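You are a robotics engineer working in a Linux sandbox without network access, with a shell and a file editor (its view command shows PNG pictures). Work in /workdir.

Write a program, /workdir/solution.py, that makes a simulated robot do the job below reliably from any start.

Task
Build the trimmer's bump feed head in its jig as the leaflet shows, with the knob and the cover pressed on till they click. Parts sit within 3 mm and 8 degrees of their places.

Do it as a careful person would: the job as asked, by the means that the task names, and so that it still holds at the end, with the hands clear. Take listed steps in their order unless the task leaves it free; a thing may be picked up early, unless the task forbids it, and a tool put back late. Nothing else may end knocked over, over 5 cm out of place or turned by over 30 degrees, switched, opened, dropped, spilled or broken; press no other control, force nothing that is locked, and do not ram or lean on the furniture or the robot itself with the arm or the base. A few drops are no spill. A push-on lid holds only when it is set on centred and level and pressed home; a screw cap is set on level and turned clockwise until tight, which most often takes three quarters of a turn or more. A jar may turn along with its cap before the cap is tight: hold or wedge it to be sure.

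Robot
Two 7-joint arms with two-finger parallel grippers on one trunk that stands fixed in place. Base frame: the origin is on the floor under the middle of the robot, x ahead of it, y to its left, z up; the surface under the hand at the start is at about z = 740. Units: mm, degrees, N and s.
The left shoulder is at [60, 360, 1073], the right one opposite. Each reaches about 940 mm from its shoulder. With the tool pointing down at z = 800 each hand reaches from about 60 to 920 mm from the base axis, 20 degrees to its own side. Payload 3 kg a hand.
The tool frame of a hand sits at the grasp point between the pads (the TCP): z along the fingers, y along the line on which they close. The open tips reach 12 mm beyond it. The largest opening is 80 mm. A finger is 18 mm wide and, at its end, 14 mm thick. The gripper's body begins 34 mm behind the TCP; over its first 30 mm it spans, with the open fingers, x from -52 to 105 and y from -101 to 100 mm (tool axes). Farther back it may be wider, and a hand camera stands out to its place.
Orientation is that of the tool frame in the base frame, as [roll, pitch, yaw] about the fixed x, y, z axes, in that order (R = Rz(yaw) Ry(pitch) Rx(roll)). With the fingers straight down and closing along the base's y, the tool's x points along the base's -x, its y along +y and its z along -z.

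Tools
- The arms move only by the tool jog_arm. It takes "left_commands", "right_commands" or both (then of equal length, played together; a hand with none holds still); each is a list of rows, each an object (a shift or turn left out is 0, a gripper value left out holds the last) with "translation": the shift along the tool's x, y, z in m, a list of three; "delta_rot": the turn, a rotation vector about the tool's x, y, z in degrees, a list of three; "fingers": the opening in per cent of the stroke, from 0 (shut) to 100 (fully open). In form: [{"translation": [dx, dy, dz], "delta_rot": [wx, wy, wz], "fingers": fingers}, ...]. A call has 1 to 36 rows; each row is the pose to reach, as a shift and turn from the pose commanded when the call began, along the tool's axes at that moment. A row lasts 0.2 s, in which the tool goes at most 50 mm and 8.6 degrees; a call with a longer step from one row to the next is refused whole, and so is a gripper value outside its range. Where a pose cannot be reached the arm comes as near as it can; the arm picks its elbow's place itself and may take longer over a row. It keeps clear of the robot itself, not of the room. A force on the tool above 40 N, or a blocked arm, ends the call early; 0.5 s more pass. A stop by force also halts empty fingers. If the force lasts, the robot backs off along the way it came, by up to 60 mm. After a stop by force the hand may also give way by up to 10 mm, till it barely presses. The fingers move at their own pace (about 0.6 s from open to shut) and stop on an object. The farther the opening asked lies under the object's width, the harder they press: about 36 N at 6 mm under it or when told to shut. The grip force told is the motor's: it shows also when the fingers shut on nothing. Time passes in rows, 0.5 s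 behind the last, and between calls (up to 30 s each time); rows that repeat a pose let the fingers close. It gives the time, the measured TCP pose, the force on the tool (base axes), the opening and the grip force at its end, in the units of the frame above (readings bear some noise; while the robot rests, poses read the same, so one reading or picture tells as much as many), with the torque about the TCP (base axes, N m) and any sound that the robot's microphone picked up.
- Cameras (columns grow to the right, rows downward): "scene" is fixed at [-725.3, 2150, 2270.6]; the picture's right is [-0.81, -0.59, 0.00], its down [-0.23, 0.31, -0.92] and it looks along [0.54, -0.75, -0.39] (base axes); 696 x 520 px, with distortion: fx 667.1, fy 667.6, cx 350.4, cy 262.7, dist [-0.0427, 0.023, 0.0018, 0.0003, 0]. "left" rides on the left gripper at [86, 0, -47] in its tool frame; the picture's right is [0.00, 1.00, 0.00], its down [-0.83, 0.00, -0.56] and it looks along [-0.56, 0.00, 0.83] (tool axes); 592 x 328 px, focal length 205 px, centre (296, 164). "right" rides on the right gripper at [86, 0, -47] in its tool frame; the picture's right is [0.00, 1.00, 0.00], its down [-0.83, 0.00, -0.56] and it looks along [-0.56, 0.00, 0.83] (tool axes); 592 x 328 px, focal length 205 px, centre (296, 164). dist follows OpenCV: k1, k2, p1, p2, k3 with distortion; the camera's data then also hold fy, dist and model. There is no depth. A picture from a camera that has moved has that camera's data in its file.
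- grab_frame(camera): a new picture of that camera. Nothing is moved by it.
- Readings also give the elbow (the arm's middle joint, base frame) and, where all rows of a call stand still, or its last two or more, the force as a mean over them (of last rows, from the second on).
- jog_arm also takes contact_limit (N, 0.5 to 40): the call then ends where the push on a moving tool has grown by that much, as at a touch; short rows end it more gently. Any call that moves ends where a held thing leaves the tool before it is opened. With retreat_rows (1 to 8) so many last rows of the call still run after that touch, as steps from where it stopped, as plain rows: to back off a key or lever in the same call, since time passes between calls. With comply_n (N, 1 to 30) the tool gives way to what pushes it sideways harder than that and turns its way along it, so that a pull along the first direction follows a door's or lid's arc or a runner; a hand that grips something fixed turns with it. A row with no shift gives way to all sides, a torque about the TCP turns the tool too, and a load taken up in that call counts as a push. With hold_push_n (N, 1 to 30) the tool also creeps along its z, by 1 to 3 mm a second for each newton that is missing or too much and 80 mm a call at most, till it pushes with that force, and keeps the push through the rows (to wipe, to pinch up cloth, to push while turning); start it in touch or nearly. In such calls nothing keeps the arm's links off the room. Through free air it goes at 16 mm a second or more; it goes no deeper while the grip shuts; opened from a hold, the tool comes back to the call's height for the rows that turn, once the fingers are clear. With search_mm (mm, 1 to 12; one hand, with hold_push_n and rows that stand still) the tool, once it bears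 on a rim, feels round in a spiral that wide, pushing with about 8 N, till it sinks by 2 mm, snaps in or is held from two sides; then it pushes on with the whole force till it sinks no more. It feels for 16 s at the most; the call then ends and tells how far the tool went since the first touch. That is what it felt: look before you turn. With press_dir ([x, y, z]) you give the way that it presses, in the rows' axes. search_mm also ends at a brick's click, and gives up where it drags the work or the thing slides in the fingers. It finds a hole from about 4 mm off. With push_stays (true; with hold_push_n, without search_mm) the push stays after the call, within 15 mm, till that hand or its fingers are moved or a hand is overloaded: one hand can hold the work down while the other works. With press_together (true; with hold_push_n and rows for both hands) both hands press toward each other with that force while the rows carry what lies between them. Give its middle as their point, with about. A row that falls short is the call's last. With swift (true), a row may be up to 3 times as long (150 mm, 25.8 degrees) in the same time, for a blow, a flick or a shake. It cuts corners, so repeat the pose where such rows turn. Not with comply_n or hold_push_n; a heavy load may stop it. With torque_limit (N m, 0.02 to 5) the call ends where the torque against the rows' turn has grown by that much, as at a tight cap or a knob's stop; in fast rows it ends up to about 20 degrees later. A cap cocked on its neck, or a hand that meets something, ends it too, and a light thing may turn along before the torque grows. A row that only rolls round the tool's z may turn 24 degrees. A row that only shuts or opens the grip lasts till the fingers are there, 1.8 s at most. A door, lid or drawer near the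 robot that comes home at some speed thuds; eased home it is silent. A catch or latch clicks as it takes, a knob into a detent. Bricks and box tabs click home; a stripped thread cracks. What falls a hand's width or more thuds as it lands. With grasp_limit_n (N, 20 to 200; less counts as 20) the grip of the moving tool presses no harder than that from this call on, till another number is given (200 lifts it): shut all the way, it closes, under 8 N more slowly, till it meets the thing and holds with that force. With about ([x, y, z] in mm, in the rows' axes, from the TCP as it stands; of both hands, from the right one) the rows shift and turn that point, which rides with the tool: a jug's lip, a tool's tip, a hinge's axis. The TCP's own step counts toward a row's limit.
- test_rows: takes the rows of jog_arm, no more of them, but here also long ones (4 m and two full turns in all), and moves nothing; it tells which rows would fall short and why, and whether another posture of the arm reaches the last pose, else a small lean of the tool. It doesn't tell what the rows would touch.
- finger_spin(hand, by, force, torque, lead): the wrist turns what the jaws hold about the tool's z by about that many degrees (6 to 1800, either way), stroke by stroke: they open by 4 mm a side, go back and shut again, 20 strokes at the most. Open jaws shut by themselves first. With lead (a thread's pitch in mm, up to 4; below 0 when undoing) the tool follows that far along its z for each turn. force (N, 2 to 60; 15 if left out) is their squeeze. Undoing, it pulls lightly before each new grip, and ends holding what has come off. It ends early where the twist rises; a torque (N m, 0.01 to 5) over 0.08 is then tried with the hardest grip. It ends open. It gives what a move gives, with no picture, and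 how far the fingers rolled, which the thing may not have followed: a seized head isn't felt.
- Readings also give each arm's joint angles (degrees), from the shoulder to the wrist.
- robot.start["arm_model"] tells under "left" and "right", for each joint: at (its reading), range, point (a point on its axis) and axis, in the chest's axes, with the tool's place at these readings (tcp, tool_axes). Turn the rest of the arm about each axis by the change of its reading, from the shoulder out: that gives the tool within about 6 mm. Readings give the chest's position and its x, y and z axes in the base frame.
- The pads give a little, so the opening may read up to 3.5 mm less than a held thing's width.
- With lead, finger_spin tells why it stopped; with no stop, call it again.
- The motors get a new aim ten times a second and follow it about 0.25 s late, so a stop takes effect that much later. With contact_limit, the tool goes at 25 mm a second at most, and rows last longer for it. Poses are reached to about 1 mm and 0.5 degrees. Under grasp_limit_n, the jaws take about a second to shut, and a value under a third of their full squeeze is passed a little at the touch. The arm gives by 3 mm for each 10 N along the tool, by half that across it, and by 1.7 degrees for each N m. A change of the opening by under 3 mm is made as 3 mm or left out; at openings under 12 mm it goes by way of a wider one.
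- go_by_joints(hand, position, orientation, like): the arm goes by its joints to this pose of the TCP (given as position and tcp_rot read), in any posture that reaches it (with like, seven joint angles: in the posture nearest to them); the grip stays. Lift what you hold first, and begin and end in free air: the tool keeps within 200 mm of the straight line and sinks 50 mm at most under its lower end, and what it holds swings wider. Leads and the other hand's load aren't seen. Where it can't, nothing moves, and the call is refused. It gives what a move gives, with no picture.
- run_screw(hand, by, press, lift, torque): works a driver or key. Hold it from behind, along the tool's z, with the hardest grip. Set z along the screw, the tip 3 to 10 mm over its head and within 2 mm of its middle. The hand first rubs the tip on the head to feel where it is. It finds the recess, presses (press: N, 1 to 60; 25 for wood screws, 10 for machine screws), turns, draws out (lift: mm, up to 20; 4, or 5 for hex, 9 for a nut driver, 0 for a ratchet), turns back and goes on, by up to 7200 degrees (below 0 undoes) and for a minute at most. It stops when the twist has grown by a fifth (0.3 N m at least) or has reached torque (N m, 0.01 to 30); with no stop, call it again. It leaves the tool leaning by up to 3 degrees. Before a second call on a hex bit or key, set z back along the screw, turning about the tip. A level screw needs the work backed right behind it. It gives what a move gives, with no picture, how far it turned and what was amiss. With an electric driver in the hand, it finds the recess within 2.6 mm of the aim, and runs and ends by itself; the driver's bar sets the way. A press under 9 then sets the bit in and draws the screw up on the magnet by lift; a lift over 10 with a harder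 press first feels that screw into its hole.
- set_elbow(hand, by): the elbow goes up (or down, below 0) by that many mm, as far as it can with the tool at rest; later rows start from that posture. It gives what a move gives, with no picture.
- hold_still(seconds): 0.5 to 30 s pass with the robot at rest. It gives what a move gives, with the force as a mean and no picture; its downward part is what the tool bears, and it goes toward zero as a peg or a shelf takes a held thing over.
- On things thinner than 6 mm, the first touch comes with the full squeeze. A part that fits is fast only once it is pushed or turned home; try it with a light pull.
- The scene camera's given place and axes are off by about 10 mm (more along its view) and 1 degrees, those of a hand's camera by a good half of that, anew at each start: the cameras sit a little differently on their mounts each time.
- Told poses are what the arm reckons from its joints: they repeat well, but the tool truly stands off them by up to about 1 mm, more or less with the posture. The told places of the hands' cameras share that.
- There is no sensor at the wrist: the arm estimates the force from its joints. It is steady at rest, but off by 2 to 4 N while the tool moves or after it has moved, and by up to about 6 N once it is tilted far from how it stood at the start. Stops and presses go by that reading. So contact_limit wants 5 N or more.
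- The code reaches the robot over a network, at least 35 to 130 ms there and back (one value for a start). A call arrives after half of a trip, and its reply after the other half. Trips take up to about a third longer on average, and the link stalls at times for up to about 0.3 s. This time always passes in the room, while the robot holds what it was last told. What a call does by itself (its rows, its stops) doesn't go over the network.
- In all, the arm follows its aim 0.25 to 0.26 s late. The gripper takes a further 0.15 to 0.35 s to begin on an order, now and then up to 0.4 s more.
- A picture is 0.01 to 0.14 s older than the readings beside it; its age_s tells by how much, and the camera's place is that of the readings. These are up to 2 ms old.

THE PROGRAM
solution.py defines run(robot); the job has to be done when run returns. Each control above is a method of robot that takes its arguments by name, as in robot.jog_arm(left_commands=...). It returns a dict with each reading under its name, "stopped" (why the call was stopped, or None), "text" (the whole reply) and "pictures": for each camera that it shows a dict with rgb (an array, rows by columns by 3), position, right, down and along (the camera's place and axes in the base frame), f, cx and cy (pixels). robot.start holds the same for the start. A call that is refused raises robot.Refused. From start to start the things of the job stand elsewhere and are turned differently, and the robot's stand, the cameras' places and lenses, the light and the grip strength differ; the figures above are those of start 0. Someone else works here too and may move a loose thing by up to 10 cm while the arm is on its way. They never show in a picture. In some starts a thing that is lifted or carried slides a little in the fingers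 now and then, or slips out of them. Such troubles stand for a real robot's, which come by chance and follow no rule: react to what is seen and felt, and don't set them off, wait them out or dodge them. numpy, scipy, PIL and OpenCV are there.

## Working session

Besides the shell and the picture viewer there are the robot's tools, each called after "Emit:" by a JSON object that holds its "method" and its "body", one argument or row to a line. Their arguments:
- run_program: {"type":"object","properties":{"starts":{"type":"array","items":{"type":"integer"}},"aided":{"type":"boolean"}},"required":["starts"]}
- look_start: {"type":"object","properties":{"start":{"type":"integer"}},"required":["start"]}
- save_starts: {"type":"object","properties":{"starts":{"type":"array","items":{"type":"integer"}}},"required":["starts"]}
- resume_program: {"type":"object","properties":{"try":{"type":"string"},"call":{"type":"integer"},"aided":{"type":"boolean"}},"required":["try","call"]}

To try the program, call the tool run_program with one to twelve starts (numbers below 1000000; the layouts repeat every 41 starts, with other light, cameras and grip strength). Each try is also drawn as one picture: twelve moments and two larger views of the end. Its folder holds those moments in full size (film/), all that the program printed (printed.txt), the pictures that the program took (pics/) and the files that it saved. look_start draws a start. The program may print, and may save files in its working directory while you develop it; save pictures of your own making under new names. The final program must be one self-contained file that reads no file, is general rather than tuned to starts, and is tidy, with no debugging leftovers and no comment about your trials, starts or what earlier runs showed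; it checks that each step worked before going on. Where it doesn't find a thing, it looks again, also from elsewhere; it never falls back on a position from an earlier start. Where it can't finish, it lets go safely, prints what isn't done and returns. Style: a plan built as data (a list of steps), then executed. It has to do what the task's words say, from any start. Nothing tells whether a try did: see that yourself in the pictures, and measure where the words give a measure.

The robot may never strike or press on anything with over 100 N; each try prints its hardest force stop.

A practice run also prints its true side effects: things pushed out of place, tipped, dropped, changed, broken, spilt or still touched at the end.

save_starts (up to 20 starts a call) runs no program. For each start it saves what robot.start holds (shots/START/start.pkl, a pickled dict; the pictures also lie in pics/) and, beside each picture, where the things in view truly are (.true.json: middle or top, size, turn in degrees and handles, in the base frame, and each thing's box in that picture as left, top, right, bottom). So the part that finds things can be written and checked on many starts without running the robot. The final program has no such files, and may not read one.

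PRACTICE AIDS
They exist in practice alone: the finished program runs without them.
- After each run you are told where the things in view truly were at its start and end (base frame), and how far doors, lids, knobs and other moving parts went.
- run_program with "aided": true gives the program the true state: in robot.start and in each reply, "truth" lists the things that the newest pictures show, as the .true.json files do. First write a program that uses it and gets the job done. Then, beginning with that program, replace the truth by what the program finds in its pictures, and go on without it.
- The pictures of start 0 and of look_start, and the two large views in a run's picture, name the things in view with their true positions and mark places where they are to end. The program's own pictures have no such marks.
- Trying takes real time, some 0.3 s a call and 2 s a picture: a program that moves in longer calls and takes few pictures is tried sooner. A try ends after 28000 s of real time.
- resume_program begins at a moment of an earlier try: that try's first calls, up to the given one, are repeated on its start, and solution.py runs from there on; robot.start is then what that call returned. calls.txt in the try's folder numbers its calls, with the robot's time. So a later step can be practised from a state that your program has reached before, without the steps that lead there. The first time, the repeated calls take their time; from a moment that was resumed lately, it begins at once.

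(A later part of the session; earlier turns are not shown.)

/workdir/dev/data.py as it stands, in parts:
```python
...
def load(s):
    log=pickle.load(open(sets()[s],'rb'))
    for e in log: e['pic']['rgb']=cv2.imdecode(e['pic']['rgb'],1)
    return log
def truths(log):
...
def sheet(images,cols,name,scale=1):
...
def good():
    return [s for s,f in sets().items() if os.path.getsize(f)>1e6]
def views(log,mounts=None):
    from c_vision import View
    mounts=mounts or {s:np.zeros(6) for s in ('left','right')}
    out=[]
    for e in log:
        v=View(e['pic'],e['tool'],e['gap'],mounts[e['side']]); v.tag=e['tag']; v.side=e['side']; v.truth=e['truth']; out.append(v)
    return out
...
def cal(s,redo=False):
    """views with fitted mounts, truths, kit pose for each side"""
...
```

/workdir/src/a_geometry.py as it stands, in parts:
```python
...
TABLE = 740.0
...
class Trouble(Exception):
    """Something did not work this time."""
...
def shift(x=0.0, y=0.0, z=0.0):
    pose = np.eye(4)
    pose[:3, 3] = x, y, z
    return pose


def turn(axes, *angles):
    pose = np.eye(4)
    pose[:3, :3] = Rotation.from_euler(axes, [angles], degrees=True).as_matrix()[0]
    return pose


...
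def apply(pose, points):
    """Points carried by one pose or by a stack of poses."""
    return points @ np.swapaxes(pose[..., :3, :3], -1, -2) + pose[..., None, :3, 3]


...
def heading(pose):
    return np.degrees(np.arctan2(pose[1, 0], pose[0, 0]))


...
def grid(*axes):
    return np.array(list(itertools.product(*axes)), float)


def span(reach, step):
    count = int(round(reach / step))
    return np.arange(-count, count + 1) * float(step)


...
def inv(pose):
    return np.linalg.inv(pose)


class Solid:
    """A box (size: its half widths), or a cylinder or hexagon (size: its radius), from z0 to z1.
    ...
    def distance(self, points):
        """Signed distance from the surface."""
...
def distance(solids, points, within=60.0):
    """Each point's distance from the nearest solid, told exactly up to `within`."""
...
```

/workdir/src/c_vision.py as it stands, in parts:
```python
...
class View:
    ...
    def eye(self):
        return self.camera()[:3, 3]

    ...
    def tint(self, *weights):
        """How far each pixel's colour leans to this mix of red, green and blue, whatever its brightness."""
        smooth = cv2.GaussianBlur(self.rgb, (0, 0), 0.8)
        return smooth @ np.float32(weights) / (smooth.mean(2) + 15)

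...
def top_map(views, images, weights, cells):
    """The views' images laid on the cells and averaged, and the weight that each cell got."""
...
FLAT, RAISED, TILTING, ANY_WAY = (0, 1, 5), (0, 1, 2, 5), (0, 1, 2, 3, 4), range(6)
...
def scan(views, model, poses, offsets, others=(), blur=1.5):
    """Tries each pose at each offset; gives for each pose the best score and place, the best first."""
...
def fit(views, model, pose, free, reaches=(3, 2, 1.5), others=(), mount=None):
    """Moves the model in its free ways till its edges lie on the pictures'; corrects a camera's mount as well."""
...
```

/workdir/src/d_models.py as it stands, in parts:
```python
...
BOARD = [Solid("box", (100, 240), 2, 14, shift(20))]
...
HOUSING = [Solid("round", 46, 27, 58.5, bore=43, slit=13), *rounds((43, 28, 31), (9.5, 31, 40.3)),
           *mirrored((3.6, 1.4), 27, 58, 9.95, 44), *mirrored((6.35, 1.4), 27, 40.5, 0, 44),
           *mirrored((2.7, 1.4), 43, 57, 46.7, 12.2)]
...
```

```bash
cd /workdir && cat dev/collect.py dev/data.py dev/t_small.py dev/fake.py dev/build.py
```

```text
from c_vision import *  # DEV
import pickle, time

def viewpoints(rig, side, target, reach, count, things, leans=(-30, -15, 0, 15, 30)):
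    options = grid(np.arange(0, 360, 30), leans, (1.0, 1.25, 1.6))
    tools = np.array([shift(*target) @ fingers_down(yaw, lean) @ shift(*-apply(CAMERA, np.array([[0, -0.08, 1]]) * reach * far)[0])
                      for yaw, lean, far in options])
    joints, cost = rig.postures(side, tools, hand_spheres(80), things, FREE_AIR + 4)
    eyes = (tools @ CAMERA)[:, :3, 3]
    rays = unit(eyes - target)
    cost += 7 * (options[:, 2] - 1) + 6 * np.maximum(0.72 - rays[:, 2], 0)
    cost[distance(things, target + rays[:, None] * np.linspace(45, reach, 12)[:, None]).min(1) < 3] += 6
    now, chosen = rig.joints(side), []
    for _ in range(count):
        best = np.argmin(cost + np.abs(joints - now).max(1) / 120)
        if np.isinf(cost[best]):
            break
        now = joints[best]
        chosen.append(now)
        cost += 5 * np.exp((rays @ rays[best] - 1) / 0.2)
        cost[best] = np.inf
    return chosen

def run(robot):
    rig = Rig(robot); log = []; truth = {}
    def note(reply):
        for t in reply.get('truth') or []:
            key = t['name']
            if 'eyelet' in key:
                old = [k for k in truth if 'eyelet' in k]
                d = [np.linalg.norm(np.subtract(truth[k]['centre'], t['centre'])) for k in old]
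                key = old[int(np.argmin(d))] if d and (min(d) < 5 or len(old) == 2) else key + str(len(old))
            truth[key] = t
    def snap(side, tag):
        r = robot.grab_frame(camera=side); note(r)
        p = dict(r['pictures'][side]); p['rgb'] = cv2.imencode('.png', np.asarray(p['rgb']))[1]
        log.append(dict(tag=tag, side=side, pic=p, tool=rig.tool(side), gap=rig.gap(side), q=rig.joints(side), truth=r['truth'], t=rig.state['t']))
    def go(side, q, things):
        rig.travel(side, q, things)
        if np.abs(rig.joints(side) - q).max() > 6: print('go', side, np.round(q), 'dev', np.round(rig.joints(side) - q), rig.state['t'])
    def park(side, things):
        spots = np.array([(500, 430, 1130), (450, 430, 1130), (500, 380, 1140)] if side == 'left' else [(620, -340, 1110), (600, -300, 1130), (560, -260, 1140)], float)
        q, c = rig.postures(side, np.array([shift(*p) @ fingers_down() for p in spots]), hand_spheres(80), things)
        b = np.argmax(np.isfinite(c))
        if not np.isfinite(c[b]): raise Trouble('no park')
        if np.linalg.norm(rig.tool(side)[:3, 3] - spots[b]) > 5: go(side, q[b], things)
    def look(side, target, reach, count, things, tag, **k):
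        park(SIDES[side == 'left'], things)
        qs = viewpoints(rig, side, np.array(target, float), reach, count, things, **k)
        for q in qs:
            try: go(side, q, things)
            except Trouble as e: print('TROUBLE', e); continue
            snap(side, tag)
        return len(qs)
    note(robot.start)
    unknown = [Solid('box', (2000, 2000), 0, 1010)]
    for side in SIDES:
        rig.jog(side, shift(z=max(1075 - rig.tool(side)[2, 3], 0)) @ rig.tool(side))
    try:
        for side in SIDES:
            park(side, unknown)
        for side, sg in (('right', -1), ('left', 1)):
            for x, y, lean in ((620, 150, -15), (500, 60, -5)):
                q, c = rig.postures(side, (shift(x, sg * y, 1090) @ fingers_down(0, lean))[None], hand_spheres(80), unknown)
                if np.isfinite(c[0]): go(side, q[0], unknown); snap(side, 'over')
                else: print('no overview', side, x, y)
            park(side, unknown)
        H = truth['trimmer head housing']; kit = shift(*H['centre'][:2]) @ turn('z', H['yaw'] + 90)
        def world():
            w = [Solid('box', (2000, 2000), 0, 740), Solid('box', (100, 240), 740, 754, kit @ shift(20)), Solid('round', 50, 754, 799, kit),
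                 Solid('round', 40, 754, 776, kit @ shift(50, -180)), Solid('round', 9, 754, 776, kit @ shift(-40, 85))]
            L = truth.get('bump feed head leaflet')
            lp = shift(*L['centre'][:2], 740) @ turn('z', L['yaw'] + 90) @ shift(-100) if L else kit @ shift(125, 0, 740)
            w += [Solid('box', (30, 215 if L else 240), 0, 300, lp @ turn('y', 27) @ shift(30)), Solid('box', (35, 215), 0, 265, lp @ shift(165))]
            for k, t in truth.items():
                if 'shirt' in k: w.append(Solid('round', 110, 740, 865, shift(*t['centre'][:2])))
                elif not any(n in k for n in ('board', 'leaflet', 'housing')):
                    w.append(Solid('round', max(t['size'][:2]) / 2 + 2, *t['foot_top_z'], shift(*t['centre'][:2])))
            return w
        for side, sg in (('left', 1), ('right', -1)):
            c = apply(kit, np.array([[20., 0, 750]]))[0]
            look(side, c + [0, sg * 190, 0], 260, 3, world(), 'survey')
            look(side, [*H['centre'][:2], 780], 180, 4, world(), 'housing')
        parts = [k for k in truth if any(n in k for n in ('bolt', 'eyelet', 'spring', 'spool', 'knob', 'cover'))]
        parts.sort(key=lambda k: truth[k]['centre'][1])
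        for k in parts:
            c = truth[k]['centre']; side = 'left' if c[1] > 0 else 'right'
            n = look(side, c, 115 if max(truth[k]['size']) < 35 else 140, 3, world(), k)
            if n < 3: print('FEW VIEWS', k, c, n)
    finally:
        pickle.dump(log, open('data.pkl', 'wb'))
import sys,pickle,glob,time,os; sys.path.insert(0,'/workdir/src')
import numpy as np, cv2
np.set_printoptions(suppress=True,precision=1,linewidth=200)
def sets():
    d={}
    for f in sorted(glob.glob('/workdir/runs/*/data.pkl')):
        d[int(f.split('start')[1].split('/')[0])]=f
    return d
def load(s):
    log=pickle.load(open(sets()[s],'rb'))
    for e in log: e['pic']['rgb']=cv2.imdecode(e['pic']['rgb'],1)
    return log
def truths(log):
    out={}
    for e in log:
        for t in e['truth']:
            key=t['name'].split()[-1]
            if key=='eyelet':
                old=[k for k in out if 'eyelet' in k]
                d=[np.linalg.norm(np.subtract(out[k]['centre'],t['centre'])) for k in old]
                key=old[int(np.argmin(d))] if d and (min(d)<5 or len(old)==2) else key+str(len(old))
            out[key]=t
    return out
def sheet(images,cols,name,scale=1):
    h=max(i.shape[0] for i in images); w=max(i.shape[1] for i in images)
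    rows=(len(images)+cols-1)//cols
    S=np.zeros((rows*h,cols*w,3),np.uint8)
    for k,i in enumerate(images):
        if i.ndim==2: i=np.dstack([i]*3)
        S[k//cols*h:k//cols*h+i.shape[0],k%cols*w:k%cols*w+i.shape[1]]=i
    if scale!=1: S=cv2.resize(S,None,fx=scale,fy=scale,interpolation=cv2.INTER_AREA if scale<1 else cv2.INTER_CUBIC)
    cv2.imwrite(f'/workdir/pics/{name}.png',S[:,:,::-1])
def good():
    return [s for s,f in sets().items() if os.path.getsize(f)>1e6]
def views(log,mounts=None):
    from c_vision import View
    mounts=mounts or {s:np.zeros(6) for s in ('left','right')}
    out=[]
    for e in log:
        v=View(e['pic'],e['tool'],e['gap'],mounts[e['side']]); v.tag=e['tag']; v.side=e['side']; v.truth=e['truth']; out.append(v)
    return out
def crop(v,p,half=40,zoom=2,img=None):
    u=v.project(np.array(p,float)); img=v.rgb if img is None else img
    M=np.array([[zoom,0,half*zoom-zoom*u[0]],[0,zoom,half*zoom-zoom*u[1]]],float)
    return cv2.warpAffine(img,M,(2*half*zoom,)*2,flags=cv2.INTER_CUBIC)
def cal(s,redo=False):
    """views with fitted mounts, truths, kit pose for each side"""
    import d_models as m
    log=load(s); T=truths(log); V=views(log); H=T['housing']; kit=m.shift(*H['centre'][:2],740)@m.turn('z',H['yaw']+90)
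    f=f'/tmp/cal_{s}.pkl'
    if redo or not os.path.exists(f):
        out={}
        for side in m.SIDES:
            vs=[v for v in V if v.side==side and v.tag in('over','survey','housing')]
            k=m.fit(vs,m.BOARD+m.HOUSING[:1],kit,m.FLAT,(12,10,8,6,4),mount=vs[0].mount)
            k=m.fit(vs,m.BOARD+m.HOUSING,k,m.RAISED,(3,2,1.5),mount=vs[0].mount)
            out[side]=(vs[0].mount.copy(),k)
        pickle.dump(out,open(f,'wb'))
    out=pickle.load(open(f,'rb'))
    for v in V: v.mount[:]=out[v.side][0]; v.kit=out[v.side][1]
    T['kit']=kit
    return V,T
def draw(v,solids,p,half=60,zoom=4,others=(),sp=2,dots=True):
    u0=v.project(np.array(p,float)); im=np.clip(crop(v,p,half,zoom),0,255).astype(np.uint8)
    if dots:
      for u in v.project(v.outline(solids,sp,others)[0]):
        q=(u-u0+half)*zoom; cv2.circle(im,(int(q[0]*4),int(q[1]*4)),3,(0,255,0),-1,cv2.LINE_AA,2)
    return im
def truth_at(v,k,T):
    """the truth of part k as it was when view v was taken"""
    c=[t for t in v.truth if k.rstrip('01') in t['name']]
    return min(c,key=lambda t:np.linalg.norm(np.subtract(t['centre'],T[k]['centre']))) if c and 'eyelet' not in k else T[k]
def closeups(V,k,T):
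    vs=[v for v in V if k in v.tag]
    return [v for v in vs if np.linalg.norm(np.subtract(truth_at(v,k,T)['centre'],T[k]['centre']))<2 and np.abs(v.project(np.array(T[k]['centre']))-[296,140]).max()<90]
from data import *
from e_metal import *
from types import SimpleNamespace as N
np.set_printoptions(precision=2)
bolt=N(model=BOLT,skin=skin(BOLT,0.7),wire=False,blur=0.5); eye=N(model=EYELET,skin=skin(EYELET[:3],0.5),wire=False,blur=0.4)
spring=N(model=SPRING,skin=skin([Solid('round',12.2,-12.8,12.8,bore=11.2)],1.0),wire=True,blur=1.3)
H={'bolt up':(bolt,shift(z=16),60,20),'bolt lying':(bolt,shift(z=6)@turn('x',83),360,20),'bolt lying2':(bolt,shift(z=6.5)@turn('x',81)@turn('z',30),360,20),
   'eyelet up':(eye,shift(z=9),180,15),'eyelet side':(eye,shift(z=9)@turn('y',90),180,15),'eyelet flat':(eye,shift(z=4.15)@turn('x',90),90,22.5),
   'spring up':(spring,shift(z=13),360,360),'spring lying':(spring,shift(z=12.5)@turn('x',90),180,20)}
def label(k,t):
    k=k.rstrip('01'); h=t['foot_top_z'][1]-t['foot_top_z'][0]
    if k=='eyelet': return k+(' up' if t['tilt'] in(0,180) else ' side' if h>15 else ' flat')
    return k+(' up' if t['tilt']==0 else ' lying')
def leaflet(T):
    L=T['leaflet']; lp=shift(*L['centre'][:2],740)@turn('z',L['yaw']+90)@shift(-96.5)
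    return [Solid('box',(2,212),0,299,lp@turn('y',27)@shift(1))]
def big(T,d):
    return [Solid('round',max(T[k]['size'][:2])/2+2,*T[k]['foot_top_z'],shift(*T[k]['centre'][:2])) for k in('cover','spool','knob')]
if __name__=='__main__':
  print([len(p.skin[0]) for p in (bolt,eye,spring)])
  rng=np.random.default_rng(0)
  for s in sorted(good()):
    V,T=cal(s)
    for k in ('bolt','eyelet0','eyelet1','spring'):
        vs=closeups(V,k,T); t=T[k]
        if len(vs)<1: continue
        d=(vs[0].kit-T['kit'])[:3,3]; hiding=placed(BOARD+FIXTURES,vs[0].kit); others=placed(HOUSING,vs[0].kit)+leaflet(T)+big(T,d)
        c=np.r_[t['centre'][:2],t['foot_top_z'][0]]+d; g=c+np.r_[rng.uniform(-4,4,2),0]; res={}; t0=time.time()
        G=[Gleam(v,g+[0,0,14],others) for v in vs]; off=np.array([shift(*o) for o in grid(span(7.5,1.5),span(7.5,1.5),[0])])
        for name,(m,rest,per,step) in H.items():
            r=[]
            for a in np.arange(0,per,step):
                p=shift(*g)@turn('z',a)@rest; l=likeness(G,m,p,hiding)(off@p); r.append((l.max(),off[l.argmax()]@p))
            res[name]=polish(G,m,max(r,key=lambda x:x[0])[1],hiding)
        L=label(k,t); best=max(res,key=lambda n:res[n][0]); p=res[best][1]
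        print(s,f'{L:13s}','  ' if best.startswith(L) else 'XX',np.array([r[0] for r in res.values()]),'err',(p[:3,3]-t['centre']-d).round(1),round((heading(p)-t['yaw']+45)%30-15,1),len(vs),round(time.time()-t0,1))
import sys,pickle,time; sys.path.insert(0,'/workdir/src')
from b_motion import *
np.set_printoptions(suppress=True,precision=1,linewidth=200)
def fake(s):
    class R: start=pickle.load(open(f'/workdir/shots/{s}/start.pkl','rb'))
    rig=Rig(R); rig.state=dict(rig.state); return rig
def setq(rig,side,q):
    T=rig.arms[side].forward(q[None])[0][0]; rig.state[side+'_joint angles']=q; rig.state[side+'_position']=T[:3,3]; rig.state[side+'_tcp_rot']=Rotation.from_matrix(T[:3,:3]).as_euler('xyz',degrees=True)
import sys,glob
names=sys.argv[1:] or sorted(glob.glob('/workdir/src/[a-z]_*.py'))
text='\n\n'.join(''.join(l for l in open(n) if '# DEV' not in l).strip('\n')+'\n' for n in names)
open('/workdir/solution.py','w').write(text)
print(len(text.splitlines()),'lines')
```

View /workdir/start0/pics/000_scene.png

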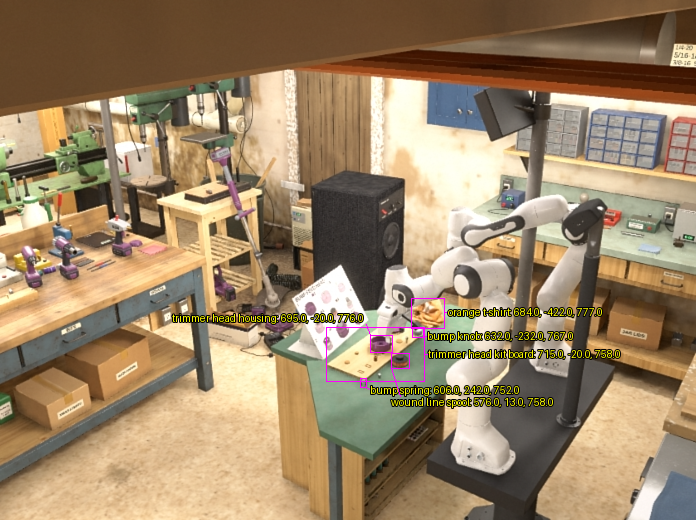

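```bash
cd /workdir && cat tab.py && python3 tab.py | head -120; ls pics | head -100; ls runs; ls shots | wc -l
```

```text
import json,pickle,sys
rows={}
for s in range(41):
    th={}
    try:
        for c in ['left','right','scene']:
            for t in json.load(open(f'shots/{s}/pics/000_{c}.true.json'))['things']:
                th[(t['name'],tuple(t.get('centre',[])))]=t
    except FileNotFoundError: continue
    for k,t in sorted(th.items()):
        rows.setdefault(t['name'],[]).append((s,t))
for n,l in rows.items():
    if n in ('orange t-shirt',): continue
    print(n)
    print('; '.join(f"{s}:{[int(v) for v in t['centre']]} y{int(t['yaw'])} t{t['tilt']}".replace(', ',',') for s,t in l))
arbor bolt
0:[630,-133,770] y-96 t0; 1:[647,53,746] y178 t83; 2:[802,-120,770] y-169 t0; 3:[779,132,756] y-47 t0; 4:[789,15,756] y79 t0; 5:[691,-203,770] y-38 t0; 6:[563,64,756] y149 t0; 7:[780,-170,770] y-132 t0; 8:[582,-159,760] y-134 t83; 9:[687,-183,770] y176 t0; 10:[644,-204,746] y-177 t83; 11:[641,-178,770] y-62 t0; 12:[703,-190,770] y-37 t0; 13:[750,119,770] y130 t0; 14:[581,-11,756] y153 t0; 15:[615,147,756] y150 t0; 16:[484,-178,756] y6 t0; 17:[585,-183,756] y-90 t0; 18:[660,-74,756] y37 t0; 19:[836,73,770] y116 t0; 20:[572,-148,756] y19 t0; 21:[709,-87,774] y27 t0; 22:[697,107,770] y-14 t0; 23:[709,-111,770] y-123 t0; 24:[563,-197,756] y151 t0; 25:[834,-66,746] y-94 t83; 26:[626,106,770] y-63 t0; 27:[707,-51,770] y110 t0; 28:[531,48,756] y-49 t0; 29:[676,159,770] y137 t0; 30:[589,-42,756] y-35 t0; 31:[592,-188,770] y-98 t0; 32:[616,201,770] y-170 t0; 33:[878,-172,756] y-45 t0; 34:[605,73,770] y-34 t0; 35:[605,147,756] y-178 t0; 36:[601,222,756] y-149 t0; 37:[683,179,770] y-76 t0; 38:[527,21,756] y119 t0; 39:[770,131,770] y86 t0; 40:[618,-50,770] y-29 t0
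bump knob
0:[632,-232,767] y-151 t0; 1:[689,-108,767] y78 t0; 2:[643,-167,761] y-40 t18; 3:[590,-281,767] y-127 t0; 4:[758,-238,761] y-51 t18; 5:[526,15,753] y84 t0; 6:[665,-175,767] y-90 t0; 7:[833,-298,767] y-85 t0; 8:[753,-132,767] y-84 t0; 9:[546,13,762] y179 t20; 10:[633,-24,753] y-80 t0; 11:[596,36,761] y-27 t20; 12:[551,-29,763] y9 t24; 13:[672,-274,767] y-169 t0; 14:[626,-164,767] y-30 t0; 15:[646,18,761] y-88 t20; 16:[481,-73,753] y-170 t0; 17:[641,-215,767] y-157 t0; 18:[628,24,753] y89 t0; 19:[729,-209,767] y-132 t0; 20:[808,129,761] y34 t18; 21:[683,-156,767] y-115 t0; 22:[773,167,767] y2 t0; 23:[465,-146,753] y147 t0; 24:[595,-68,761] y38 t19; 25:[597,-69,762] y-25 t20; 26:[573,-67,753] y13 t0; 27:[596,37,761] y0 t20; 28:[736,-325,762] y28 t23; 29:[668,-75,767] y38 t0; 30:[617,-219,767] y120 t0; 31:[539,-147,753] y178 t0; 32:[583,-128,753] y22 t0; 33:[616,-99,753] y-84 t0; 34:[545,45,767] y-33 t0; 35:[621,-115,767] y37 t0; 36:[796,-96,767] y-156 t0; 37:[582,-36,753] y-117 t0; 38:[604,-297,767] y174 t0; 39:[593,-7,761] y26 t18; 40:[782,-259,767] y-13 t0
bump spring
0:[606,242,752] y-147 t90; 1:[628,-30,753] y173 t0; 2:[894,126,752] y94 t90; 3:[526,-43,753] y-174 t0; 4:[718,109,767] y-8 t0; 5:[804,64,752] y-99 t90; 6:[569,-164,753] y135 t0; 7:[618,-124,753] y-156 t0; 8:[512,140,753] y-35 t0; 9:[746,-237,767] y-13 t0; 10:[838,-271,767] y-2 t0; 11:[653,213,752] y-9 t90; 12:[521,106,753] y165 t0; 13:[830,-185,767] y117 t0; 14:[798,-48,767] y140 t0; 15:[902,92,752] y89 t90; 16:[525,37,767] y-90 t0; 17:[772,-127,767] y103 t0; 18:[839,111,767] y149 t0; 19:[823,151,767] y108 t0; 20:[658,96,767] y114 t0; 21:[896,289,752] y125 t90; 22:[579,-75,753] y96 t0; 23:[480,-213,753] y74 t0; 24:[800,-225,767] y99 t0; 25:[599,170,753] y-106 t0; 26:[752,162,767] y101 t0; 27:[587,149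,753] y45 t0; 28:[652,18,767] y-30 t0; 29:[738,139,767] y-123 t0; 30:[776,154,752] y-178 t90; 31:[623,-142,767] y-10 t0; 32:[602,-19,753] y25 t0; 33:[696,-210,767] y151 t0; 34:[653,104,767] y54 t0; 35:[791,-93,767] y169 t0; 36:[585,-111,752] y88 t90; 37:[568,148,753] y-107 t0; 38:[666,-168,767] y91 t0; 39:[634,-144,767] y141 t0; 40:[646,90,767] y55 t0
line eyelet
0:[583,160,749] y-136 t0; 0:[747,-113,763] y8 t0; 1:[765,137,763] y90 t0; 1:[773,-74,763] y-125 t0; 2:[655,-38,749] y-80 t0; 2:[738,155,763] y71 t0; 3:[662,169,763] y111 t0; 3:[751,84,763] y-171 t0; 4:[540,-157,763] y-162 t0; 4:[665,-172,763] y-69 t0; 5:[542,-158,744] y150 t90; 5:[576,137,763] y46 t0; 6:[596,43,749] y158 t0; 6:[656,-1,763] y-165 t0; 7:[623,-169,749] y-112 t0; 7:[861,-127,763] y-121 t0; 8:[552,30,749] y-88 t90; 8:[571,-52,763] y-132 t0; 9:[674,10,763] y47 t0; 9:[801,66,749] y90 t180; 10:[643,43,744] y-146 t90; 10:[753,51,763] y-109 t0; 11:[691,88,763] y167 t0; 11:[841,92,744] y-92 t90; 12:[641,42,763] y37 t0; 12:[763,158,763] y10 t0; 13:[652,95,744] y-174 t90; 13:[666,141,744] y72 t90; 14:[594,114,749] y35 t0; 14:[718,157,763] y-48 t0; 15:[616,210,749] y121 t0; 15:[651,-70,749] y62 t0; 16:[470,92,749] y57 t0; 16:[519,73,763] y38 t0; 17:[601,-41,744] y-175 t90; 17:[808,129,763] y147 t0; 18:[713,245,744] y-122 t90; 18:[881,-68,749] y94 t90; 19:[691,-70,744] y-86 t90; 19:[695,41,744] y68 t90; 20:[697,-75,763] y-105 t0; 20:[803,-143,744] y-11 t90; 21:[654,-45,749] y-50 t0; 21:[671,66,763] y30 t0; 22:[808,253,763] y53 t0; 22:[825,144,749] y-129 t0; 23:[476,86,749] y-143 t0; 23:[695,-165,763] y73 t0; 24:[663,1,763] y-173 t0; 24:[783,100,763] y33 t0; 25:[756,157,763] y-40 t0; 25:[774,203,763] y127 t0; 26:[576,113,749] y-146 t0; 26:[752,-48,763] y88 t0; 27:[749,-67,763] y105 t0; 27:[798,296,744] y88 t90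; 28:[519,172,749] y-58 t0; 28:[635,180,749] y-116 t0; 29:[642,263,749] y17 t0; 29:[675,242,763] y12 t0; 30:[716,-19,763] y-149 t0; 30:[822,135,749] y143 t90; 31:[628,196,744] y-177 t90; 31:[663,27,763] y-95 t0; 32:[599,-71,744] y44 t90; 32:[599,98,749] y-133 t0; 33:[611,139,749] y12 t0; 33:[729,188,744] y-16 t90; 34:[509,-259,744] y-92 t90; 34:[511,-231,744] y-171 t90; 35:[571,141,749] y-180 t0; 35:[692,244,744] y91 t90; 36:[608,127,749] y-165 t0; 36:[693,99,763] y-172 t0; 37:[780,185,763] y-75 t0; 37:[828,254,749] y-159 t0; 38:[570,-133,763] y-9 t0; 38:[777,136,749] y151 t0; 39:[581,-64,749] y-107 t0; 39:[592,72,749] y-89 t90; 40:[587,103,749] y-42 t0; 40:[599,201,744] y-179 t90
trimmer head cover
0:[745,-200,769] y-90 t0; 1:[795,-150,769] y-90 t0; 2:[795,-200,769] y-90 t0; 3:[695,-250,769] y-90 t0; 4:[573,219,756] y-84 t19; 5:[715,-325,755] y-89 t11; 6:[745,-250,769] y-90 t0; 7:[720,-268,763] y6 t11; 8:[573,-247,760] y94 t8; 9:[627,-301,760] y-39 t8; 10:[756,-321,754] y90 t3; 11:[775,-188,763] y-74 t11; 12:[617,-247,768] y170 t2; 13:[795,-300,769] y-90 t0; 14:[745,-150,769] y-90 t0; 15:[795,-200,769] y-90 t0; 16:[550,-281,760] y104 t8; 17:[745,-200,769] y-90 t0; 18:[714,-180,767] y-152 t0; 19:[845,-250,769] y-90 t0; 20:[655,200,769] y90 t0; 21:[795,-150,769] y-90 t0; 22:[745,-150,769] y-90 t0; 23:[645,-250,769] y-90 t0; 24:[655,-290,767] y-14 t0; 25:[745,-150,769] y-90 t0; 26:[745,-150,769] y-90 t0; 27:[645,-181,761] y131 t8; 28:[601,-275,760] y-167 t8; 29:[708,-200,760] y179 t8; 30:[672,-336,767] y-105 t0; 31:[695,-250,769] y-90 t0; 32:[745,-200,769] y-90 t0; 33:[795,-250,769] y-90 t0; 34:[679,195,760] y-159 t8; 35:[745,-200,769] y-90 t0; 36:[652,-207,761] y108 t8; 37:[745,-150,769] y-90 t0; 38:[695,-250,769] y-90 t0; 39:[745,-200,769] y-90 t0; 40:[647,-236,760] y-77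 t8
trimmer head housing
0:[695,-20,776] y-90 t0; 1:[745,30,776] y-90 t0; 2:[745,-20,776] y-90 t0; 3:[645,-70,776] y-90 t0; 4:[655,-30,776] y90 t0; 5:[645,-70,776] y-90 t0; 6:[695,-70,776] y-90 t0; 7:[745,-70,776] y-90 t0; 8:[645,-70,776] y-90 t0; 9:[645,-70,776] y-90 t0; 10:[745,-70,776] y-90 t0; 11:[695,-70,776] y-90 t0; 12:[645,-70,776] y-90 t0; 13:[745,-120,776] y-90 t0; 14:[695,30,776] y-90 t0; 15:[745,-20,776] y-90 t0; 16:[595,-70,776] y-90 t0; 17:[695,-20,776] y-90 t0; 18:[745,-20,776] y-90 t0; 19:[795,-70,776] y-90 t0; 20:[705,20,776] y90 t0; 21:[745,30,776] y-90 t0; 22:[695,30,776] y-90 t0; 23:[595,-70,776] y-90 t0; 24:[695,-120,776] y-90 t0; 25:[695,30,776] y-90 t0; 26:[695,30,776] y-90 t0; 27:[695,30,776] y-90 t0; 28:[645,-70,776] y-90 t0; 29:[745,30,776] y-90 t0; 30:[695,-120,776] y-90 t0; 31:[645,-70,776] y-90 t0; 32:[695,-20,776] y-90 t0; 33:[745,-70,776] y-90 t0; 34:[655,-30,776] y90 t0; 35:[695,-20,776] y-90 t0; 36:[695,-20,776] y-90 t0; 37:[695,30,776] y-90 t0; 38:[645,-70,776] y-90 t0; 39:[695,-20,776] y-90 t0; 40:[695,-20,776] y-90 t0
trimmer head kit board
0:[715,-20,758] y-90 t0; 2:[765,-20,758] y-90 t0; 3:[665,-70,758] y-90 t0; 4:[635,-30,758] y90 t0; 5:[665,-70,758] y-90 t0; 6:[715,-70,758] y-90 t0; 8:[665,-70,758] y-90 t0; 9:[665,-70,758] y-90 t0; 10:[765,-70,758] y-90 t0; 11:[715,-70,758] y-90 t0; 12:[665,-70,758] y-90 t0; 13:[765,-120,758] y-90 t0; 14:[715,30,758] y-90 t0; 15:[765,-20,758] y-90 t0; 16:[615,-70,758] y-90 t0; 17:[715,-20,758] y-90 t0; 18:[765,-20,758] y-90 t0; 20:[685,20,758] y90 t0; 21:[765,30,758] y-90 t0; 22:[715,30,758] y-90 t0; 23:[615,-70,758] y-90 t0; 24:[715,-120,758] y-90 t0; 25:[715,30,758] y-90 t0; 26:[715,30,758] y-90 t0; 27:[715,30,758] y-90 t0; 28:[665,-70,758] y-90 t0; 30:[715,-120,758] y-90 t0; 31:[665,-70,758] y-90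 t0; 33:[765,-70,758] y-90 t0; 34:[635,-30,758] y90 t0; 35:[715,-20,758] y-90 t0; 36:[715,-20,758] y-90 t0; 37:[715,30,758] y-90 t0; 38:[665,-70,758] y-90 t0; 39:[715,-20,758] y-90 t0; 40:[715,-20,758] y-90 t0
wound line spool
0:[576,13,758] y118 t0; 1:[813,286,768] y-111 t17; 2:[634,151,766] y6 t13; 3:[516,122,758] y-137 t0; 4:[600,-210,772] y90 t0; 5:[746,186,768] y7 t17; 6:[750,110,772] y-90 t0; 7:[841,187,768] y-5 t16; 8:[690,183,769] y-43 t19; 9:[534,168,766] y112 t13; 10:[803,160,772] y-127 t0; 11:[750,110,772] y-90 t0; 12:[700,110,772] y-90 t0; 13:[771,7,772] y82 t0; 14:[587,192,766] y114 t13; 15:[800,160,772] y-90 t0; 16:[610,44,772] y113 t0; 17:[747,214,772] y-42 t0; 18:[770,201,772] y-179 t0; 19:[670,110,758] y-153 t0; 20:[641,-211,772] y-178 t0; 21:[614,173,758] y72 t0; 22:[572,247,758] y-151 t0; 23:[685,145,772] y-69 t0; 24:[584,50,766] y-29 t13; 25:[771,285,769] y-133 t18; 26:[568,207,758] y33 t0; 27:[750,210,772] y-90 t0; 28:[700,110,772] y-90 t0; 29:[800,210,772] y-90 t0; 30:[565,92,758] y142 t0; 31:[700,110,772] y-90 t0; 32:[750,160,772] y-90 t0; 33:[800,110,772] y-90 t0; 34:[600,-210,772] y90 t0; 35:[782,118,772] y60 t0; 36:[732,206,772] y-79 t0; 37:[582,258,766] y73 t12; 38:[575,179,769] y67 t19; 39:[565,152,758] y-90 t0; 40:[715,197,772] y-134 t0
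bump feed head leaflet
3:[904,-47,873] y-90 t0; 4:[362,-29,873] y97 t0; 12:[892,-50,873] y-93 t0; 16:[878,-58,873] y-86 t0; 20:[436,4,873] y89 t0; 23:[871,-61,873] y-92 t0; 27:[939,53,873] y-91 t0; 28:[899,-61,873] y-88 t0; 31:[916,-57,873] y-86 t0; 34:[400,-45,873] y90 t0; 38:[938,-58,873] y-93 t0; 40:[949,-14,873] y-90 t0
a.png
004_start4
005_start0
006_start0
007_start0
008_start26
009_start26
010_start26
011_start26
012_start26
013_start108
013_start116
014_start26
015_start123
015_start127
016_start124
016_start125
016_start128
016_start130
016_start131
016_start132
016_start133
016_start134
016_start135
016_start138
016_start141
016_start142
017_start124
017_start130
018_start124
018_start130
018_start134
018_start143
018_start144
018_start147
018_start148
018_start151
018_start153
018_start156
018_start157
018_start161
44
```

```bash
cd /workdir/dev && cat > /tmp/v.py <<'E'
import sys; sys.path.insert(0,'/workdir/dev')
from data import *
s=int(sys.argv[1]); V,T=cal(s)
tags=sys.argv[2].split(',')
sheet([v.rgb.astype(np.uint8) for v in V if v.tag in tags],3,'a')
for k,t in T.items():
    if k!='kit': print(k,t)
E
python3 /tmp/v.py 130 over,survey
```

```text
bolt {'name': 'arbor bolt', 'centre': [780.0, -170.0, 770.0], 'size': [13.0, 15.0, 32.0], 'yaw': -132.0, 'tilt': 0, 'foot_top_z': [754.0, 786.0]}
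eyelet0 {'name': 'line eyelet', 'centre': [861.0, -127.0, 763.0], 'size': [9.0, 18.0, 18.0], 'yaw': -121.0, 'tilt': 0, 'foot_top_z': [754.0, 772.0]}
eyelet1 {'name': 'line eyelet', 'centre': [623.0, -169.0, 749.0], 'size': [9.0, 18.0, 18.0], 'yaw': -112.0, 'tilt': 0, 'foot_top_z': [740.0, 758.0]}
spring {'name': 'bump spring', 'centre': [618.0, -124.0, 753.0], 'size': [25.0, 25.0, 26.0], 'yaw': -156.0, 'tilt': 0, 'foot_top_z': [740.0, 766.0]}
spool {'name': 'wound line spool', 'centre': [841.0, 187.0, 768.0], 'size': [74.0, 74.0, 37.0], 'yaw': -5.0, 'tilt': 16, 'foot_top_z': [739.0, 797.0]}
knob {'name': 'bump knob', 'centre': [833.0, -298.0, 767.0], 'size': [52.0, 52.0, 27.0], 'yaw': -85.0, 'tilt': 0, 'foot_top_z': [754.0, 781.0]}
cover {'name': 'trimmer head cover', 'centre': [720.0, -269.0, 763.0], 'size': [92.0, 98.0, 27.0], 'yaw': 6.0, 'tilt': 11, 'foot_top_z': [737.0, 789.0]}
housing {'name': 'trimmer head housing', 'centre': [745.0, -70.0, 776.0], 'size': [92.0, 99.0, 44.0], 'yaw': -90.0, 'tilt': 0, 'foot_top_z': [754.0, 798.0]}
board {'name': 'trimmer head kit board', 'centre': [765.0, -70.0, 758.0], 'size': [480.0, 200.0, 36.0], 'yaw': -90.0, 'tilt': 0, 'foot_top_z': [740.0, 776.0]}
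t-shirt {'name': 'orange t-shirt', 'centre': [734.0, -472.0, 777.0], 'corners': [[782.0, -390.0, 746.0], [673.0, -378.0, 745.0], [699.0, -546.0, 742.0], [808.0, -560.0, 742.0]], 'top_z': 865.0, 'own_corners': [[662.0, -471.0, 741.0], [733.0, -458.0, 742.0], [786.0, -561.0, 741.0], [685.0, -398.0, 742.0]], 'lies_open': 0.18, 'neck': [823.0, -483.0, 745.0]}
leaflet {'name': 'bump feed head leaflet', 'centre': [1010.0, -59.0, 873.0], 'size': [420.0, 193.0, 265.0], 'yaw': -90.0, 'tilt': 0, 'foot_top_z': [740.0, 1005.0]}
```

View /workdir/pics/a.png

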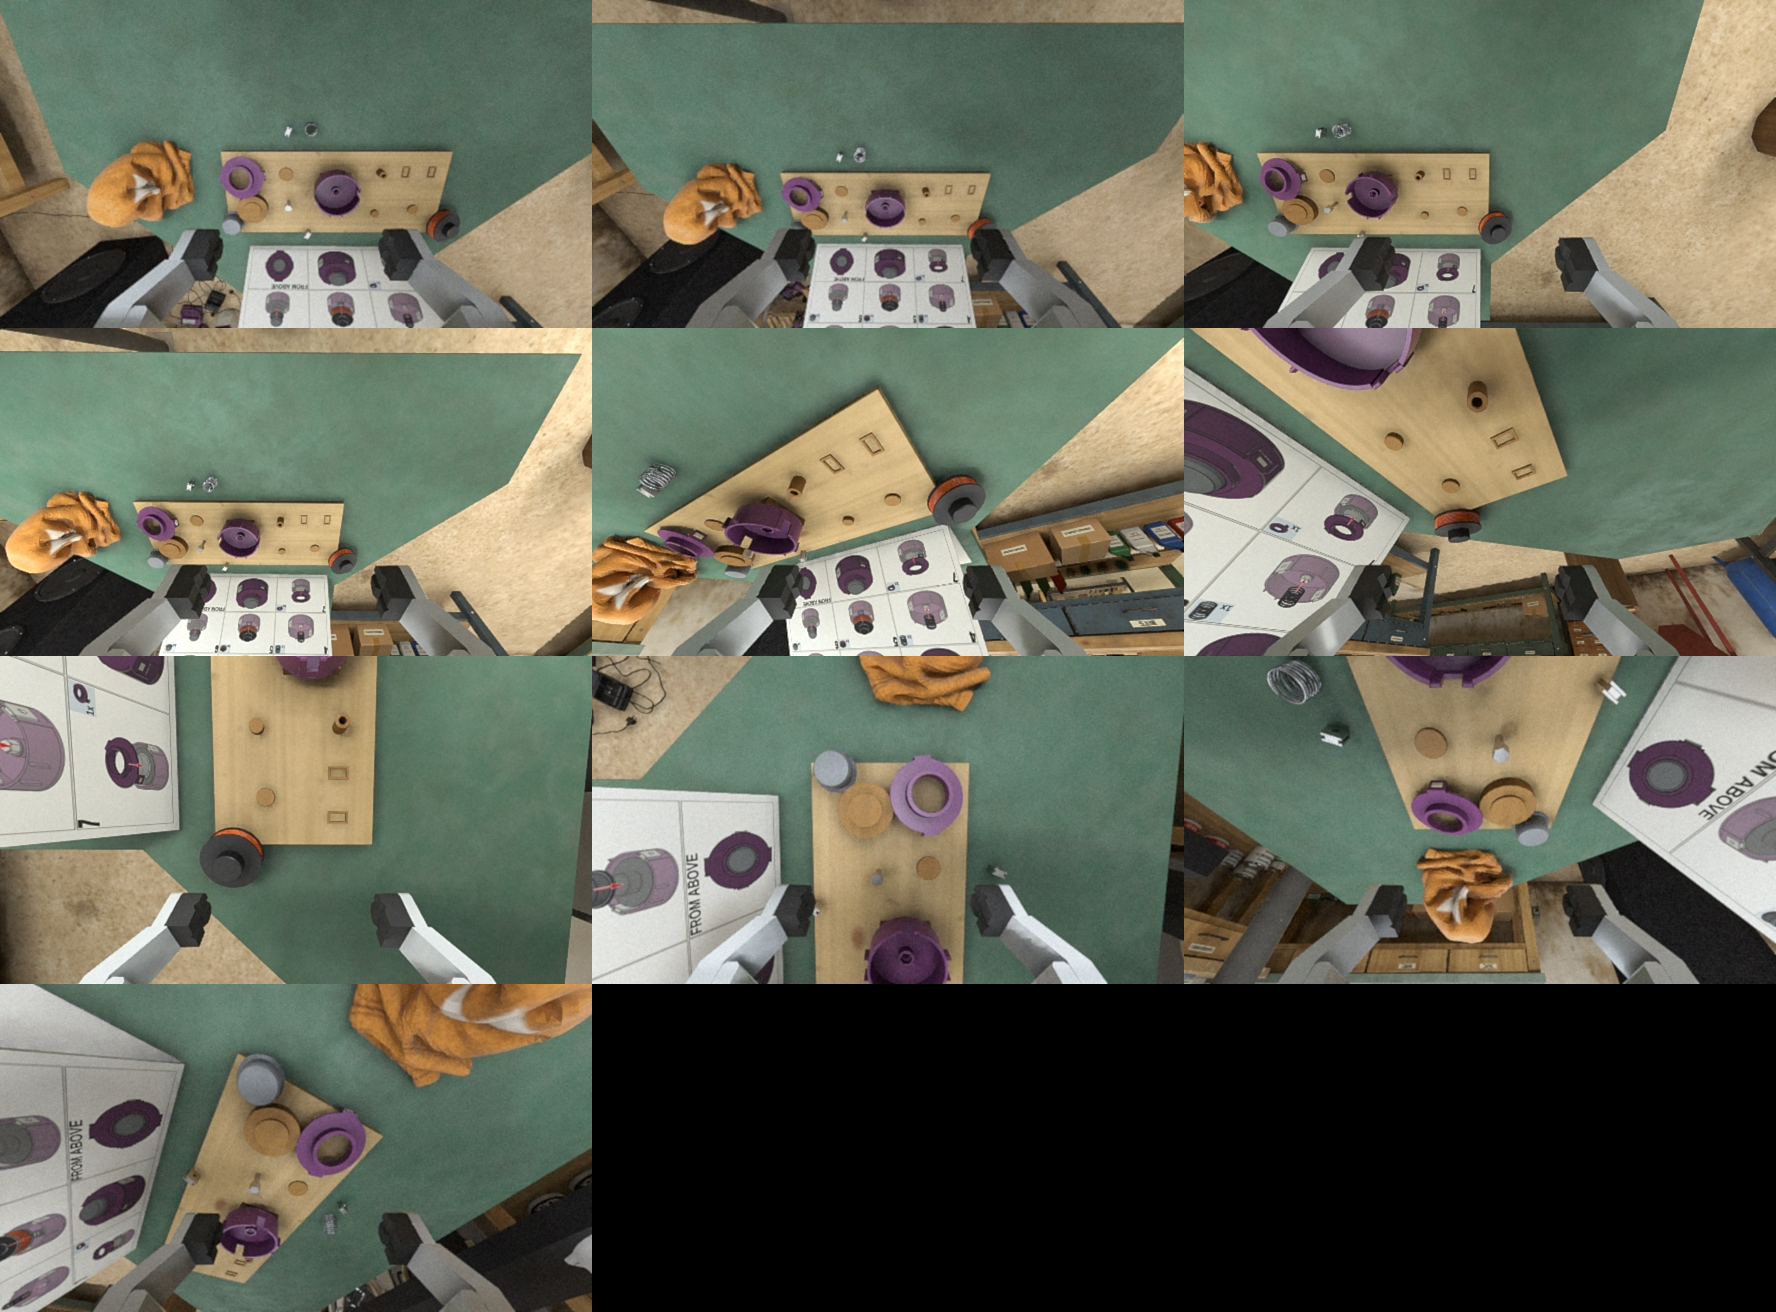

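```bash
cd /workdir && cat > src/f_finding.py <<'E'
from e_metal import *  # DEV


# ---------------------------------------------------------------- finding the kit and what stands round it

def chart(frame, xs, ys, z):
    """A level sheet of cells, rows along the frame's x and columns along its y."""
    return apply(frame, grid(xs, ys, [z])).reshape(len(xs), len(ys), 3)


def ramp(values, low, high):
    return np.clip((values - low) / (high - low), 0, 1)


def greenness(view):
    return ramp(view.tint(-1, 1, 0), 0.02, 0.14)


def find_kit(views):
    """The kit's pose: its board is a plain oblong in the green top, with the housing near its middle."""
    step, best = 5, []
    cells = chart(shift(600), span(550, step), span(650, step), TABLE + 10)
    green, seen = top_map(views, [greenness(view) for view in views], [1 - view.blocked for view in views], cells)
    green = ((2 * green - 1) * (seen > 0.5)).astype(np.float32)
    patch = chart(np.eye(4), span(290, step), span(290, step), 0)
    for yaw in range(0, 180, 4):
        outside = Solid("box", BOARD[0].size, -500, 500, turn("z", yaw)).distance(patch)
        rim, inside = (outside > 4) & (outside < 24), (outside < -4) & (outside > -30)
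        match = cv2.filter2D(green, -1, np.float32(rim / rim.sum() - inside / inside.sum()))
        best.append((match.max(), yaw, cells.reshape(-1, 3)[match.argmax()]))
    match, yaw, (x, y, _) = max(best, key=lambda entry: entry[0])
    board = fit(views, BOARD, shift(x, y, TABLE) @ turn("z", yaw) @ shift(-20), FLAT, (10, 8, 6, 4))
    ends = [board, board @ shift(40) @ turn("z", 180)]
    quality, kit = scan(views, HOUSING[:1], ends, grid(span(12, 2), span(12, 2), [0]))[0]
    print('kit', round(match, 2), round(quality, 2))  # DEV
    if match < 0.9 or quality < 0.2:
        raise Trouble("the board with the housing is not in sight")
    return kit


def calibrate(views, kit):
    """Corrects one camera's mount by its views of the kit, and gives the kit's pose as that camera sees it."""
    kit = fit(views, BOARD + HOUSING[:1], kit, FLAT, (12, 10, 8, 6, 4), mount=views[0].mount)
    return fit(views, BOARD + HOUSING, kit, RAISED, (3, 2, 1.5), mount=views[0].mount)
E
cat > dev/t_find.py <<'E'
from data import *
from f_finding import *
for s in sorted(good()):
    log=load(s); T=truths(log); V=views(log); H=T['housing']; kit=shift(*H['centre'][:2],740)@turn('z',H['yaw']+90)
    t0=time.time(); ov=[v for v in V if v.tag=='over']
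    try: k=find_kit(ov)
    except Trouble as e: print(s,e); continue
    L=T['leaflet']; lp=inv(kit)@shift(*L['centre'][:2],740)@turn('z',L['yaw']+90)@shift(-96.5)
    S=T.get('t-shirt')
    print(s,len(ov),(inv(kit)@k)[:3,3],round(heading(inv(kit)@k),1),round(time.time()-t0,1),'leaf',lp[:2,3],round(heading(lp)),'shirt',apply(inv(kit),np.array([S['centre']]))[0] if S else None,S and S['top_z'])
E
cd dev && python3 t_find.py
```

```text
kit 1.63 0.49
123 4 [-7.   3.7  0. ] 0.2 0.3 leaf [189.2  -3.8] 7 shirt [ -11. -402.   37.] 865.0
kit 1.55 0.42
124 4 [-2.8 -0.1  0. ] 0.4 0.3 leaf [183.9   3.6] 5 shirt [ -11. -402.   37.] 865.0
kit 1.25 0.37
125 4 [-8.  -2.2  0. ] 0.0 0.3 leaf [175.7  -0.7] 4 shirt [ -11. -402.   37.] 865.0
kit 1.58 0.35
127 4 [ 2.1 -1.2  0. ] -0.1 0.3 leaf [197.2 -12.8] 7 shirt [ -11. -402.   37.] 865.0
kit 1.32 0.47
128 4 [-4.4  4.4  0. ] -0.0 0.3 leaf [191.9  -5.4] 5 shirt [ -11. -402.   37.] 865.0
kit 1.56 0.45
130 4 [-3.7  1.9  0. ] -0.0 0.3 leaf [168.5  11. ] 0 shirt [ -11. -402.   37.] 865.0
kit 1.51 0.41
131 4 [-7.7  0.1  0. ] -0.4 0.3 leaf [163.5  21. ] 0 shirt [ -11. -402.   37.] 865.0
kit 1.4 0.34
132 4 [-10.9   5.6   0. ] -0.8 0.3 leaf [169.6   9.6] 2 shirt [ -11. -402.   37.] 865.0
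kit 1.41 0.48
133 4 [-2.8  5.3  0. ] 0.0 0.3 leaf [166.7   7.3] 4 shirt [ -11. -402.   37.] 865.0
kit 1.25 0.38
134 4 [-4.9 -4.2  0. ] 0.1 0.3 leaf [160.5  17.3] 1 shirt [ -11. -402.   37.] 865.0
kit 1.59 0.34
135 4 [-0.5  4.6  0. ] 0.3 0.3 leaf [150.6  25.1] -3 shirt [ -11. -402.   37.] 865.0
kit 1.33 0.36
138 4 [-10.5   1.8   0. ] 0.7 0.3 leaf [167.5  14.7] -1 shirt [ -11. -402.   37.] 865.0
kit 1.22 0.46
141 4 [3.4 4.4 0. ] -0.5 0.3 leaf [148.5  10. ] 0 shirt [ -11. -402.   37.] 865.0
kit 1.33 0.41
142 4 [-8.8  2.2  0. ] -0.2 0.3 leaf [155.7  18.7] -4 shirt [ -11. -402.   37.] 865.0
kit 1.29 0.33
143 4 [ 1.9 -5.5  0. ] -0.6 0.3 leaf [172.5  17.7] -1 shirt [ -10. -402.   37.] 865.0
kit 1.49 0.47
144 4 [-5.3  1.2  0. ] -0.1 0.3 leaf [176.5  18. ] 0 shirt [ -11. -402.   37.] 865.0
kit 1.57 0.39
148 4 [-6.2 -0.7  0. ] 0.2 0.3 leaf [181.6  21.4] -2 shirt [ -11. -402.   37.] 865.0
kit 1.31 0.37
151 4 [-8. -3.  0.] 0.2 0.3 leaf [157.6   5.6] 2 shirt [ -11. -402.   37.] 865.0
kit 1.46 0.38
153 4 [ 0.4 -3.   0. ] -0.1 0.3 leaf [191.9  -6.4] 5 shirt [ -11. -402.   37.] 865.0
kit 1.75 0.45
156 4 [-6.  6.  0.] -0.1 0.3 leaf [181.7  21.7] -4 shirt [ -11. -402.   37.] 865.0
kit 1.52 0.4
157 4 [3.8 2.2 0. ] -0.7 0.3 leaf [158.5  15. ] 0 shirt [ -10. -402.   37.] 865.0
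kit 1.52 0.34
161 4 [-9.5  3.7  0. ] 0.3 0.3 leaf [196.6  17.1] -3 shirt [ -11. -402.   37.] 865.0
```

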